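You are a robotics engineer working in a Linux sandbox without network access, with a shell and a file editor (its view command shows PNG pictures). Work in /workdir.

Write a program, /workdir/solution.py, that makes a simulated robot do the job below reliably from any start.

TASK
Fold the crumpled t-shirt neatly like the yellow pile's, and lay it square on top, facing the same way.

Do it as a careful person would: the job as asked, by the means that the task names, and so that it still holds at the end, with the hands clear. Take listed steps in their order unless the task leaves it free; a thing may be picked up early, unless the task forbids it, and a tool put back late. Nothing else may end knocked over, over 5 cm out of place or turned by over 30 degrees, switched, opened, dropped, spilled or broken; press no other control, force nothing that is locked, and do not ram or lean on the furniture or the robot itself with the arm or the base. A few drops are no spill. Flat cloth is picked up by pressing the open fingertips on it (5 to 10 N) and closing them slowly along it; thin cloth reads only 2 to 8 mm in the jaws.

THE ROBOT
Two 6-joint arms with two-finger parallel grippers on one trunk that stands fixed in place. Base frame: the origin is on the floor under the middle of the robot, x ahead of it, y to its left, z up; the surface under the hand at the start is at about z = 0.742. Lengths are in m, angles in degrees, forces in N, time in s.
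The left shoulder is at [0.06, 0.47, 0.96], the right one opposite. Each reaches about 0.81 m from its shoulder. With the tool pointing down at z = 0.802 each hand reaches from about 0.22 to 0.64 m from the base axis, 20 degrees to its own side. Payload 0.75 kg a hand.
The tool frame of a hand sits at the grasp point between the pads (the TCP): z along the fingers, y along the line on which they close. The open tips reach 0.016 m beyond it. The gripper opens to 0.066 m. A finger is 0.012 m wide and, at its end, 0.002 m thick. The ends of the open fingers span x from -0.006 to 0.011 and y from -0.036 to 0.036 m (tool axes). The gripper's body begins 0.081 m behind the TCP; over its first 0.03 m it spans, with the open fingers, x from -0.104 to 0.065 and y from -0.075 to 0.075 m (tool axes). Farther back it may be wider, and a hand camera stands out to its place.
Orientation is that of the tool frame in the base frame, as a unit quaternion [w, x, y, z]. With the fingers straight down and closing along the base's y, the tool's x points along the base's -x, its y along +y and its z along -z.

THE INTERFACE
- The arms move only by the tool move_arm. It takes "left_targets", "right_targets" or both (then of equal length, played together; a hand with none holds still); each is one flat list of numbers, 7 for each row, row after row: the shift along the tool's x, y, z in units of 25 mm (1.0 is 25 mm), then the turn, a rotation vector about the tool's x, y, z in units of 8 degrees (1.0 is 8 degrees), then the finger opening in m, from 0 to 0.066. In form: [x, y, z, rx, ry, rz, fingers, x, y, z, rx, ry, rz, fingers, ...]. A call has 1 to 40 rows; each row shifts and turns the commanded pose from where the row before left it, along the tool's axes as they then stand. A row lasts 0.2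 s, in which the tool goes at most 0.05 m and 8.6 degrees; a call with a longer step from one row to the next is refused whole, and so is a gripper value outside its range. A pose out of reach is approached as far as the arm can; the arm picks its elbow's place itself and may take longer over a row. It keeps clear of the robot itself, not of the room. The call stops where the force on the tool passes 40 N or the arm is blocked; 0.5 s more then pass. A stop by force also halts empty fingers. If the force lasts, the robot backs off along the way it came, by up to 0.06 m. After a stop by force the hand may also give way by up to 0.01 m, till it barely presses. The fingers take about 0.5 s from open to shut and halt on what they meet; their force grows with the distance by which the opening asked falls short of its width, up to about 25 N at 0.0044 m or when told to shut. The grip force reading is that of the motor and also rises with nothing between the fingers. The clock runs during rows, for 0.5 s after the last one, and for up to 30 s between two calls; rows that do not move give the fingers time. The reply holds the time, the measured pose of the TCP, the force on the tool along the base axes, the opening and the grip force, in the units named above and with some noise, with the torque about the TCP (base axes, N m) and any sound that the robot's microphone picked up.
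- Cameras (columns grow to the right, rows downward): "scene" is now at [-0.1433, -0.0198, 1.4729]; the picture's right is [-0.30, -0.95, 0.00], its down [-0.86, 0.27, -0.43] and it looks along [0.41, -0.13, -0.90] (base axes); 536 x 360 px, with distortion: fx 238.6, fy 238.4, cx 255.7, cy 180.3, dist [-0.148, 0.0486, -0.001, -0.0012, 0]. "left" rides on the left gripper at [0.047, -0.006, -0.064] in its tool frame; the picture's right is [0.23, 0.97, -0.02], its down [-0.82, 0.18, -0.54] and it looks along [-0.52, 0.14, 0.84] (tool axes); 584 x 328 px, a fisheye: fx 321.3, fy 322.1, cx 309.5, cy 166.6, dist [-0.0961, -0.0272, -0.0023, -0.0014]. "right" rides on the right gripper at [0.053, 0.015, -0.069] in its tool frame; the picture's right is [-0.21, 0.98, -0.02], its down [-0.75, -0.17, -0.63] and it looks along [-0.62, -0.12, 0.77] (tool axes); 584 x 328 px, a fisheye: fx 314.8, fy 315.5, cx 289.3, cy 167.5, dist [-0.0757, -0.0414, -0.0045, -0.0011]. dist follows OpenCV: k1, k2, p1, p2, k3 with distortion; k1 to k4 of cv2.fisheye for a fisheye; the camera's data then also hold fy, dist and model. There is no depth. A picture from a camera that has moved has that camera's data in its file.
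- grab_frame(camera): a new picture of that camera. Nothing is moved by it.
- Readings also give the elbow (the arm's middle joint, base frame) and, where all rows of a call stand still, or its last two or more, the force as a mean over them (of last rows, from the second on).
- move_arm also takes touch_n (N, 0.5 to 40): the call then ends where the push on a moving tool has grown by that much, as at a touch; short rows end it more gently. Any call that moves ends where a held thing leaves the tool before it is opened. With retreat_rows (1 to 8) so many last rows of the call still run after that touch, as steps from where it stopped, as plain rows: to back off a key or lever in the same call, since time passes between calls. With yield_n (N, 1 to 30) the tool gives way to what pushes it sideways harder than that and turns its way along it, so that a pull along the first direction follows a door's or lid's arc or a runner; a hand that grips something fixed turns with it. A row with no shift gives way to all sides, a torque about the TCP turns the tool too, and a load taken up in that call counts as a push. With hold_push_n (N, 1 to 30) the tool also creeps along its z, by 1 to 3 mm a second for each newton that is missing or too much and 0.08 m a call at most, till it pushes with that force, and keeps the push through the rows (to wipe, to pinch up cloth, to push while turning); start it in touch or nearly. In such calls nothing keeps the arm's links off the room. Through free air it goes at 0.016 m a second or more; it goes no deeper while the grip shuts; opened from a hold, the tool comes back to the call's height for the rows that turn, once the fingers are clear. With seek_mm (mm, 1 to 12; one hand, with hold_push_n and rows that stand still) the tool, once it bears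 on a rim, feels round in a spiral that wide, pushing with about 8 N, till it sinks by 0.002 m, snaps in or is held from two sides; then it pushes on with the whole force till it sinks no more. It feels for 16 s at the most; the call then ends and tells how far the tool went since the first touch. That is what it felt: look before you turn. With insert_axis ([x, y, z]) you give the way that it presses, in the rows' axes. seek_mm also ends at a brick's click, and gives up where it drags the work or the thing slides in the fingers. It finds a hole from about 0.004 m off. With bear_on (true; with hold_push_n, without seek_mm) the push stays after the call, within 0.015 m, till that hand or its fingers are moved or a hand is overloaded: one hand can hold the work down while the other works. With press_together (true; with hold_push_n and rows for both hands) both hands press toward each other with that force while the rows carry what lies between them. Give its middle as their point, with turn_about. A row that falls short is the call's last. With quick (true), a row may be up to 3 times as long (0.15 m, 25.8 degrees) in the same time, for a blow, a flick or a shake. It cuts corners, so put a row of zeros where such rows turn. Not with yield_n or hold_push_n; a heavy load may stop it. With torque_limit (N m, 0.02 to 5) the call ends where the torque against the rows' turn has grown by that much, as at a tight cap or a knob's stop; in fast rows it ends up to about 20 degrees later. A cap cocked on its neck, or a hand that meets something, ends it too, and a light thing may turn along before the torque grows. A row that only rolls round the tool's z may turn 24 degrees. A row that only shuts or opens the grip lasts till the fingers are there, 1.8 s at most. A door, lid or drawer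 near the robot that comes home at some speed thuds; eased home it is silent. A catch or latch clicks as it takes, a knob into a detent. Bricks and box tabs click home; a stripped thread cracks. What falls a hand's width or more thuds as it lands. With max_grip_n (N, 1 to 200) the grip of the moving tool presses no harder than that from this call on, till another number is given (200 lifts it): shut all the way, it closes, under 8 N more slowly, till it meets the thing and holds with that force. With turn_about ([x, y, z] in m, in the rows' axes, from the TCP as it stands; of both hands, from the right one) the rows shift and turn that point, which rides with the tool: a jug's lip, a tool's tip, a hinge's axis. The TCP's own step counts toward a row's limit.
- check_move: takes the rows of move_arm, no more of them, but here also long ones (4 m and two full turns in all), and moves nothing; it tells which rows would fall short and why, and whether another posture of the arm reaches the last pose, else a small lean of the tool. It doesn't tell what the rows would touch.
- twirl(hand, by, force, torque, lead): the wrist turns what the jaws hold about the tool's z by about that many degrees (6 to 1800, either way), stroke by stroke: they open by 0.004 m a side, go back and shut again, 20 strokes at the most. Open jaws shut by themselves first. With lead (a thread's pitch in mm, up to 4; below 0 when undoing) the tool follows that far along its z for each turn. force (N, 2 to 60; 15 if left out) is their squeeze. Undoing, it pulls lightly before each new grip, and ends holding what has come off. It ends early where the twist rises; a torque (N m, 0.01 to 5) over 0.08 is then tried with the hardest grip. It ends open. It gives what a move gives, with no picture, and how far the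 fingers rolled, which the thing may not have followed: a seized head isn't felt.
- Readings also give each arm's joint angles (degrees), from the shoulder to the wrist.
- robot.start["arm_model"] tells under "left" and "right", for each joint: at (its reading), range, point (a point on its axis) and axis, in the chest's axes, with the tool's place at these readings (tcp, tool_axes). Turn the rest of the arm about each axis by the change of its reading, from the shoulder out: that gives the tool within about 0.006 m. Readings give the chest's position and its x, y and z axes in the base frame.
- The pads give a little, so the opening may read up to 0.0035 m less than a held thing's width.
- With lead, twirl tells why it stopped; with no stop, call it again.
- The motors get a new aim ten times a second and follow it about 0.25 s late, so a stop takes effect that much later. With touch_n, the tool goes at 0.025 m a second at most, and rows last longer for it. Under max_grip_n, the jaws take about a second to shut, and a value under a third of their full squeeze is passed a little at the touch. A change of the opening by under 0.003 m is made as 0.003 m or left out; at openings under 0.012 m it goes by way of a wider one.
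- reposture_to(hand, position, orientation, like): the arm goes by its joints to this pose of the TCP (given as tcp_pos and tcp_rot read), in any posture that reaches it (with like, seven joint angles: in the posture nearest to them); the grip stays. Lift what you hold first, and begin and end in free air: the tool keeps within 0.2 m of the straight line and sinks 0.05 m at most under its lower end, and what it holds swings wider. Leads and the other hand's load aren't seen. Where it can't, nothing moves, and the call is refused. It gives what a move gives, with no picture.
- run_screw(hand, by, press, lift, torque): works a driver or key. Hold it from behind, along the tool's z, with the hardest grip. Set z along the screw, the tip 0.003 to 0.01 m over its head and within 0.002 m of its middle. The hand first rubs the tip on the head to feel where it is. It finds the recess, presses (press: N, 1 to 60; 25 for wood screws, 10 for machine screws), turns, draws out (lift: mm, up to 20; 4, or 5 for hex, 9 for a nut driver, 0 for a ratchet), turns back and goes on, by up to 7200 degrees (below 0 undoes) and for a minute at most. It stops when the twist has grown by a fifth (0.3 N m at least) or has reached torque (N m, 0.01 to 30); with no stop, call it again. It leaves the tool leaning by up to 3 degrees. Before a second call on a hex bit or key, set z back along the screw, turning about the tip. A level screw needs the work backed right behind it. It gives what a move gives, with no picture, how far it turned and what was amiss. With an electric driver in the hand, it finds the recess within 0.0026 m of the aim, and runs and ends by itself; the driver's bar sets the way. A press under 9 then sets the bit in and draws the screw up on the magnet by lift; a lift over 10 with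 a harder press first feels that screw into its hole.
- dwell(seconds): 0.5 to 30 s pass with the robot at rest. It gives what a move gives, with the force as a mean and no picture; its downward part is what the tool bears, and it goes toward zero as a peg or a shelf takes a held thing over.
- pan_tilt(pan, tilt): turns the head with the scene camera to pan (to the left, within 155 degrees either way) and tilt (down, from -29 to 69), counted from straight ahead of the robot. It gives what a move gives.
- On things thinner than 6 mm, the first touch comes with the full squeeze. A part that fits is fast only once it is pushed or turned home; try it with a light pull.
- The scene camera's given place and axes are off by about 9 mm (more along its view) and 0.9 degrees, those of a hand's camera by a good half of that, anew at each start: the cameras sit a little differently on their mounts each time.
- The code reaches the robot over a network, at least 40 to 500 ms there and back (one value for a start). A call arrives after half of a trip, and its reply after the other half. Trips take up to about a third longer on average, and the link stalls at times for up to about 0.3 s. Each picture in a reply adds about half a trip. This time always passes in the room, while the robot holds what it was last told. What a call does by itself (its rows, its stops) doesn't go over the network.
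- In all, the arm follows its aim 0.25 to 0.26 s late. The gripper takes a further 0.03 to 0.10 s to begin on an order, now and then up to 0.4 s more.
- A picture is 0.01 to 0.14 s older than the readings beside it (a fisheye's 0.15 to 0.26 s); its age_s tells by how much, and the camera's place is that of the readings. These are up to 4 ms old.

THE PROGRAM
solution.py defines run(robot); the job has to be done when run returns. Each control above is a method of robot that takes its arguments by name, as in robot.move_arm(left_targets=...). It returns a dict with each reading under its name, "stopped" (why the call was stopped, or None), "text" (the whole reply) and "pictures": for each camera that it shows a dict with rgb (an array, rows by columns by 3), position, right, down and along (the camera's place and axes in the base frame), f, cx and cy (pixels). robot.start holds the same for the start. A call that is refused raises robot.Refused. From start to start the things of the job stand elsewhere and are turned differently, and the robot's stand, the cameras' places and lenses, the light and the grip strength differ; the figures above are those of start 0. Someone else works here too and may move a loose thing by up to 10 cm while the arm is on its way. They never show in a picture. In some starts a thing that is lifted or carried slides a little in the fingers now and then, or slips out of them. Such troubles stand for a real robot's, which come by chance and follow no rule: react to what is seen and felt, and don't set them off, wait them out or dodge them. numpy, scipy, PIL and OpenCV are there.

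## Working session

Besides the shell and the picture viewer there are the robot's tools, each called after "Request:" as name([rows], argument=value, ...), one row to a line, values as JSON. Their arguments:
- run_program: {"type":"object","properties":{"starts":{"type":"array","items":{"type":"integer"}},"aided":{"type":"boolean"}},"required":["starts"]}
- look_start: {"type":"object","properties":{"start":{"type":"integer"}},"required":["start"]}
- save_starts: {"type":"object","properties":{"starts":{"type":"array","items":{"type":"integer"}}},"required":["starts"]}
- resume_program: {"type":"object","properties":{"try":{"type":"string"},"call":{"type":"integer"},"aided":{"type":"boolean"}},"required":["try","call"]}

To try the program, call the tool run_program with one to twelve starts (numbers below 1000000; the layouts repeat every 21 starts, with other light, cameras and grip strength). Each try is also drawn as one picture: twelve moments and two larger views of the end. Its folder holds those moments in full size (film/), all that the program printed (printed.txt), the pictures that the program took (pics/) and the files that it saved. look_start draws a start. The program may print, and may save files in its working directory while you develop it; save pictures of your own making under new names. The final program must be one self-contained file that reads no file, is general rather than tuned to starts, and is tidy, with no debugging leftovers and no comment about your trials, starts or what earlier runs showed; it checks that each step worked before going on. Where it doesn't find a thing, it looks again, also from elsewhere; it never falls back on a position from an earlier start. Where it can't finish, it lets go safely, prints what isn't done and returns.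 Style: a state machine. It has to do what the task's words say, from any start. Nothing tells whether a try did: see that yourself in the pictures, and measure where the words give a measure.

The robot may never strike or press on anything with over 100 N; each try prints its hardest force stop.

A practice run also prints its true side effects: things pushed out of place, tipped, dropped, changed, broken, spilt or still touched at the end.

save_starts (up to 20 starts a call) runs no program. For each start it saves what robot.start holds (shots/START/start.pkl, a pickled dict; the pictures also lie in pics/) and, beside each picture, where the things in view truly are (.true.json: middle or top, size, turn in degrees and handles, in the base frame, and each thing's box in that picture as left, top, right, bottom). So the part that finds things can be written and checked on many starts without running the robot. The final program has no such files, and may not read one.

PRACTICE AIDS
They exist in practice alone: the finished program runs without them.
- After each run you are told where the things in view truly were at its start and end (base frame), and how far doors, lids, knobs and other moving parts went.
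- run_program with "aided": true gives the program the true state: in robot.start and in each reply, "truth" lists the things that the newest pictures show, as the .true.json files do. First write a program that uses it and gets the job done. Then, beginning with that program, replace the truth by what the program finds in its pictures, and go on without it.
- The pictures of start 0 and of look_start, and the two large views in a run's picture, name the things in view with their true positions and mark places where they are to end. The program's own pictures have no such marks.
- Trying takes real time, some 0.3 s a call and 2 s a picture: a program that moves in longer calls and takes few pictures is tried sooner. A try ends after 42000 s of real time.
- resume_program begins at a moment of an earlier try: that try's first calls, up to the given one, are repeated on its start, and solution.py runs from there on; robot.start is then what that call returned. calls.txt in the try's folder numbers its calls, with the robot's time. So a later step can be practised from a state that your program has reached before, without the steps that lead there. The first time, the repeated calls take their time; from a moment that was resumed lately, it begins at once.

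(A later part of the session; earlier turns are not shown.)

View /workdir/m2.png

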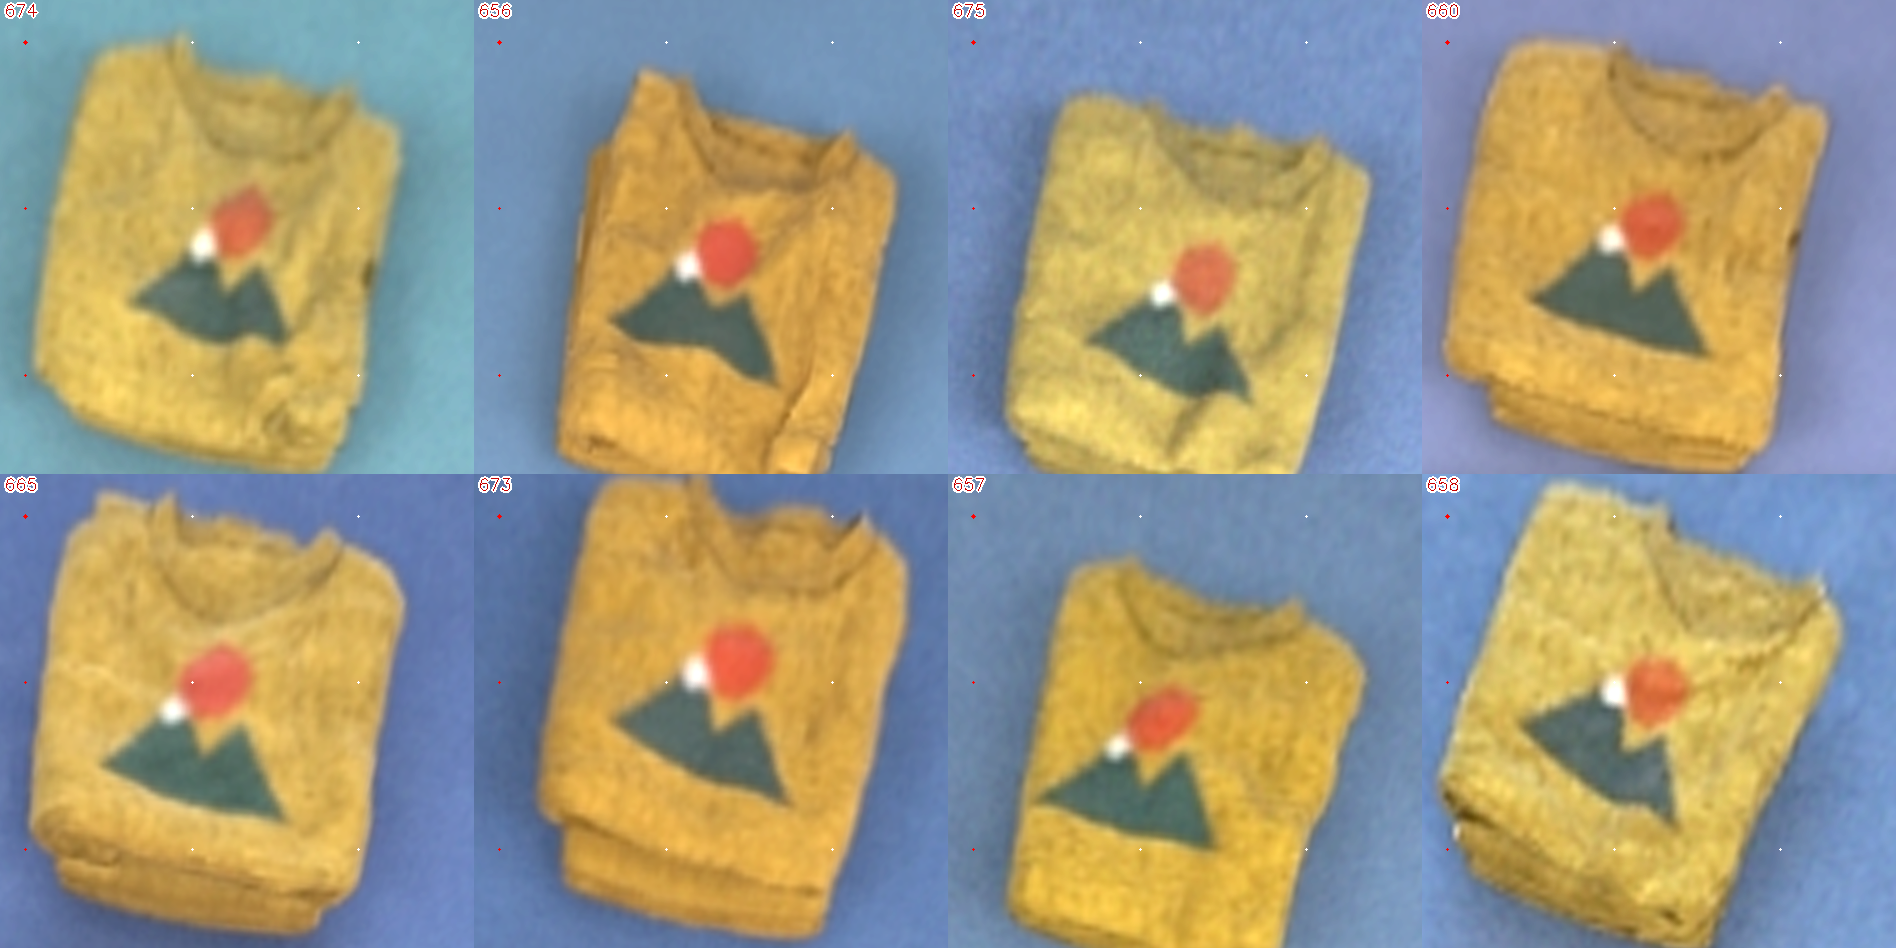

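View /workdir/m1.png

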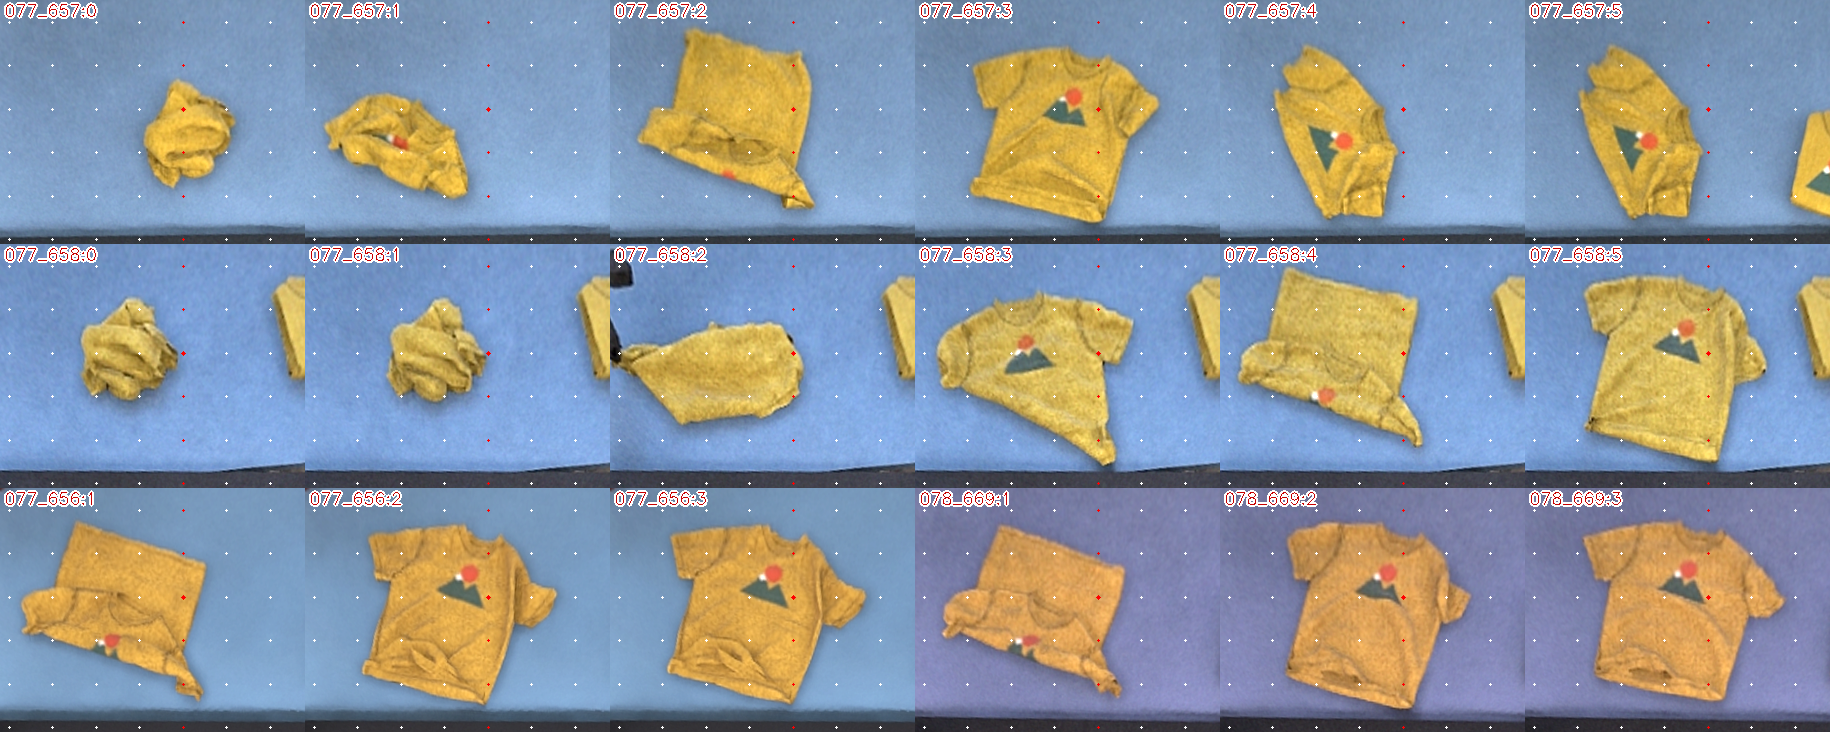

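View /workdir/runs/078_start675/film.png

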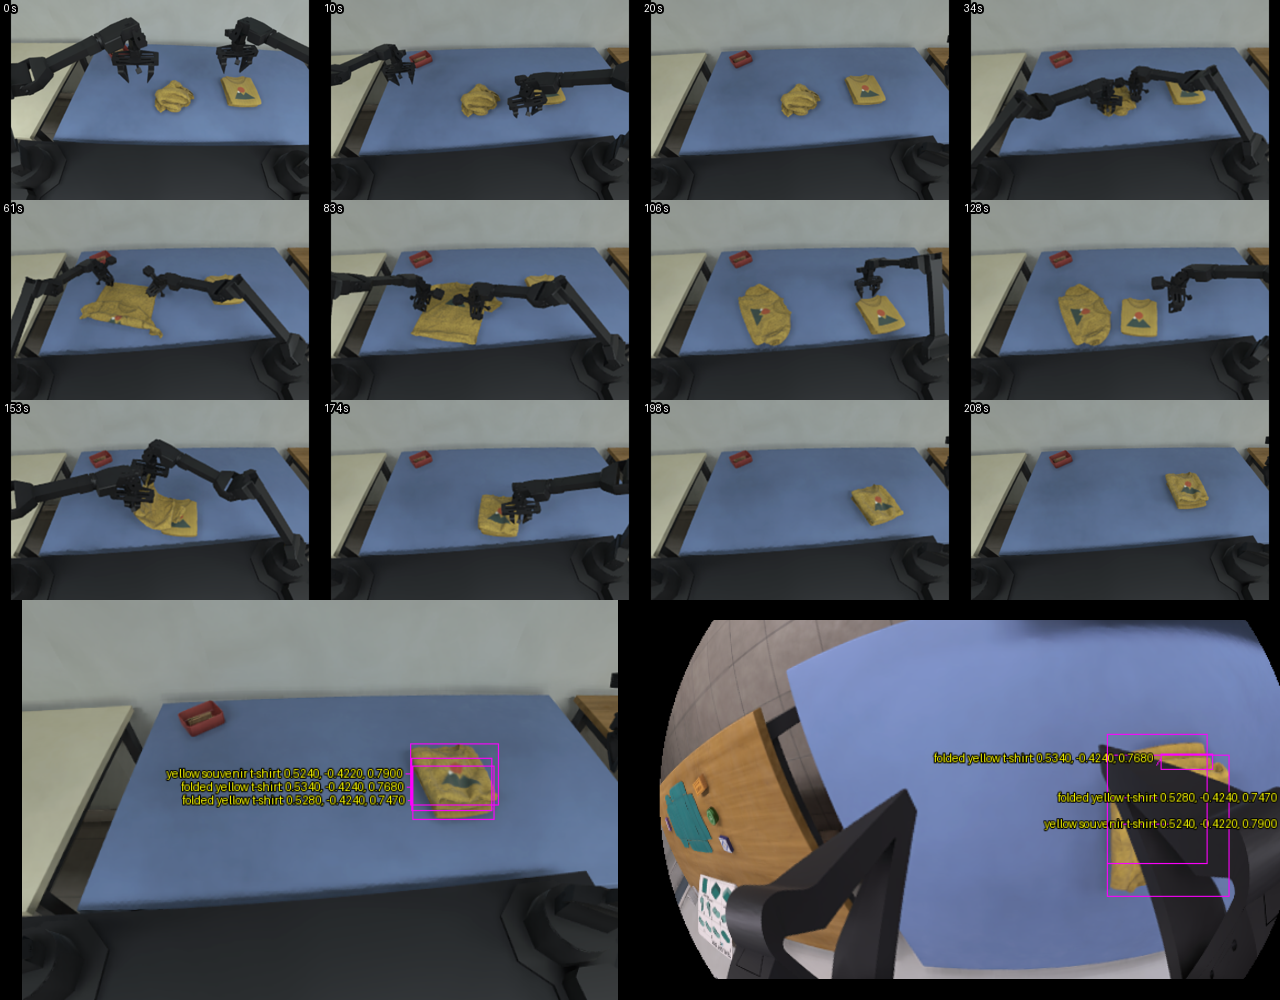

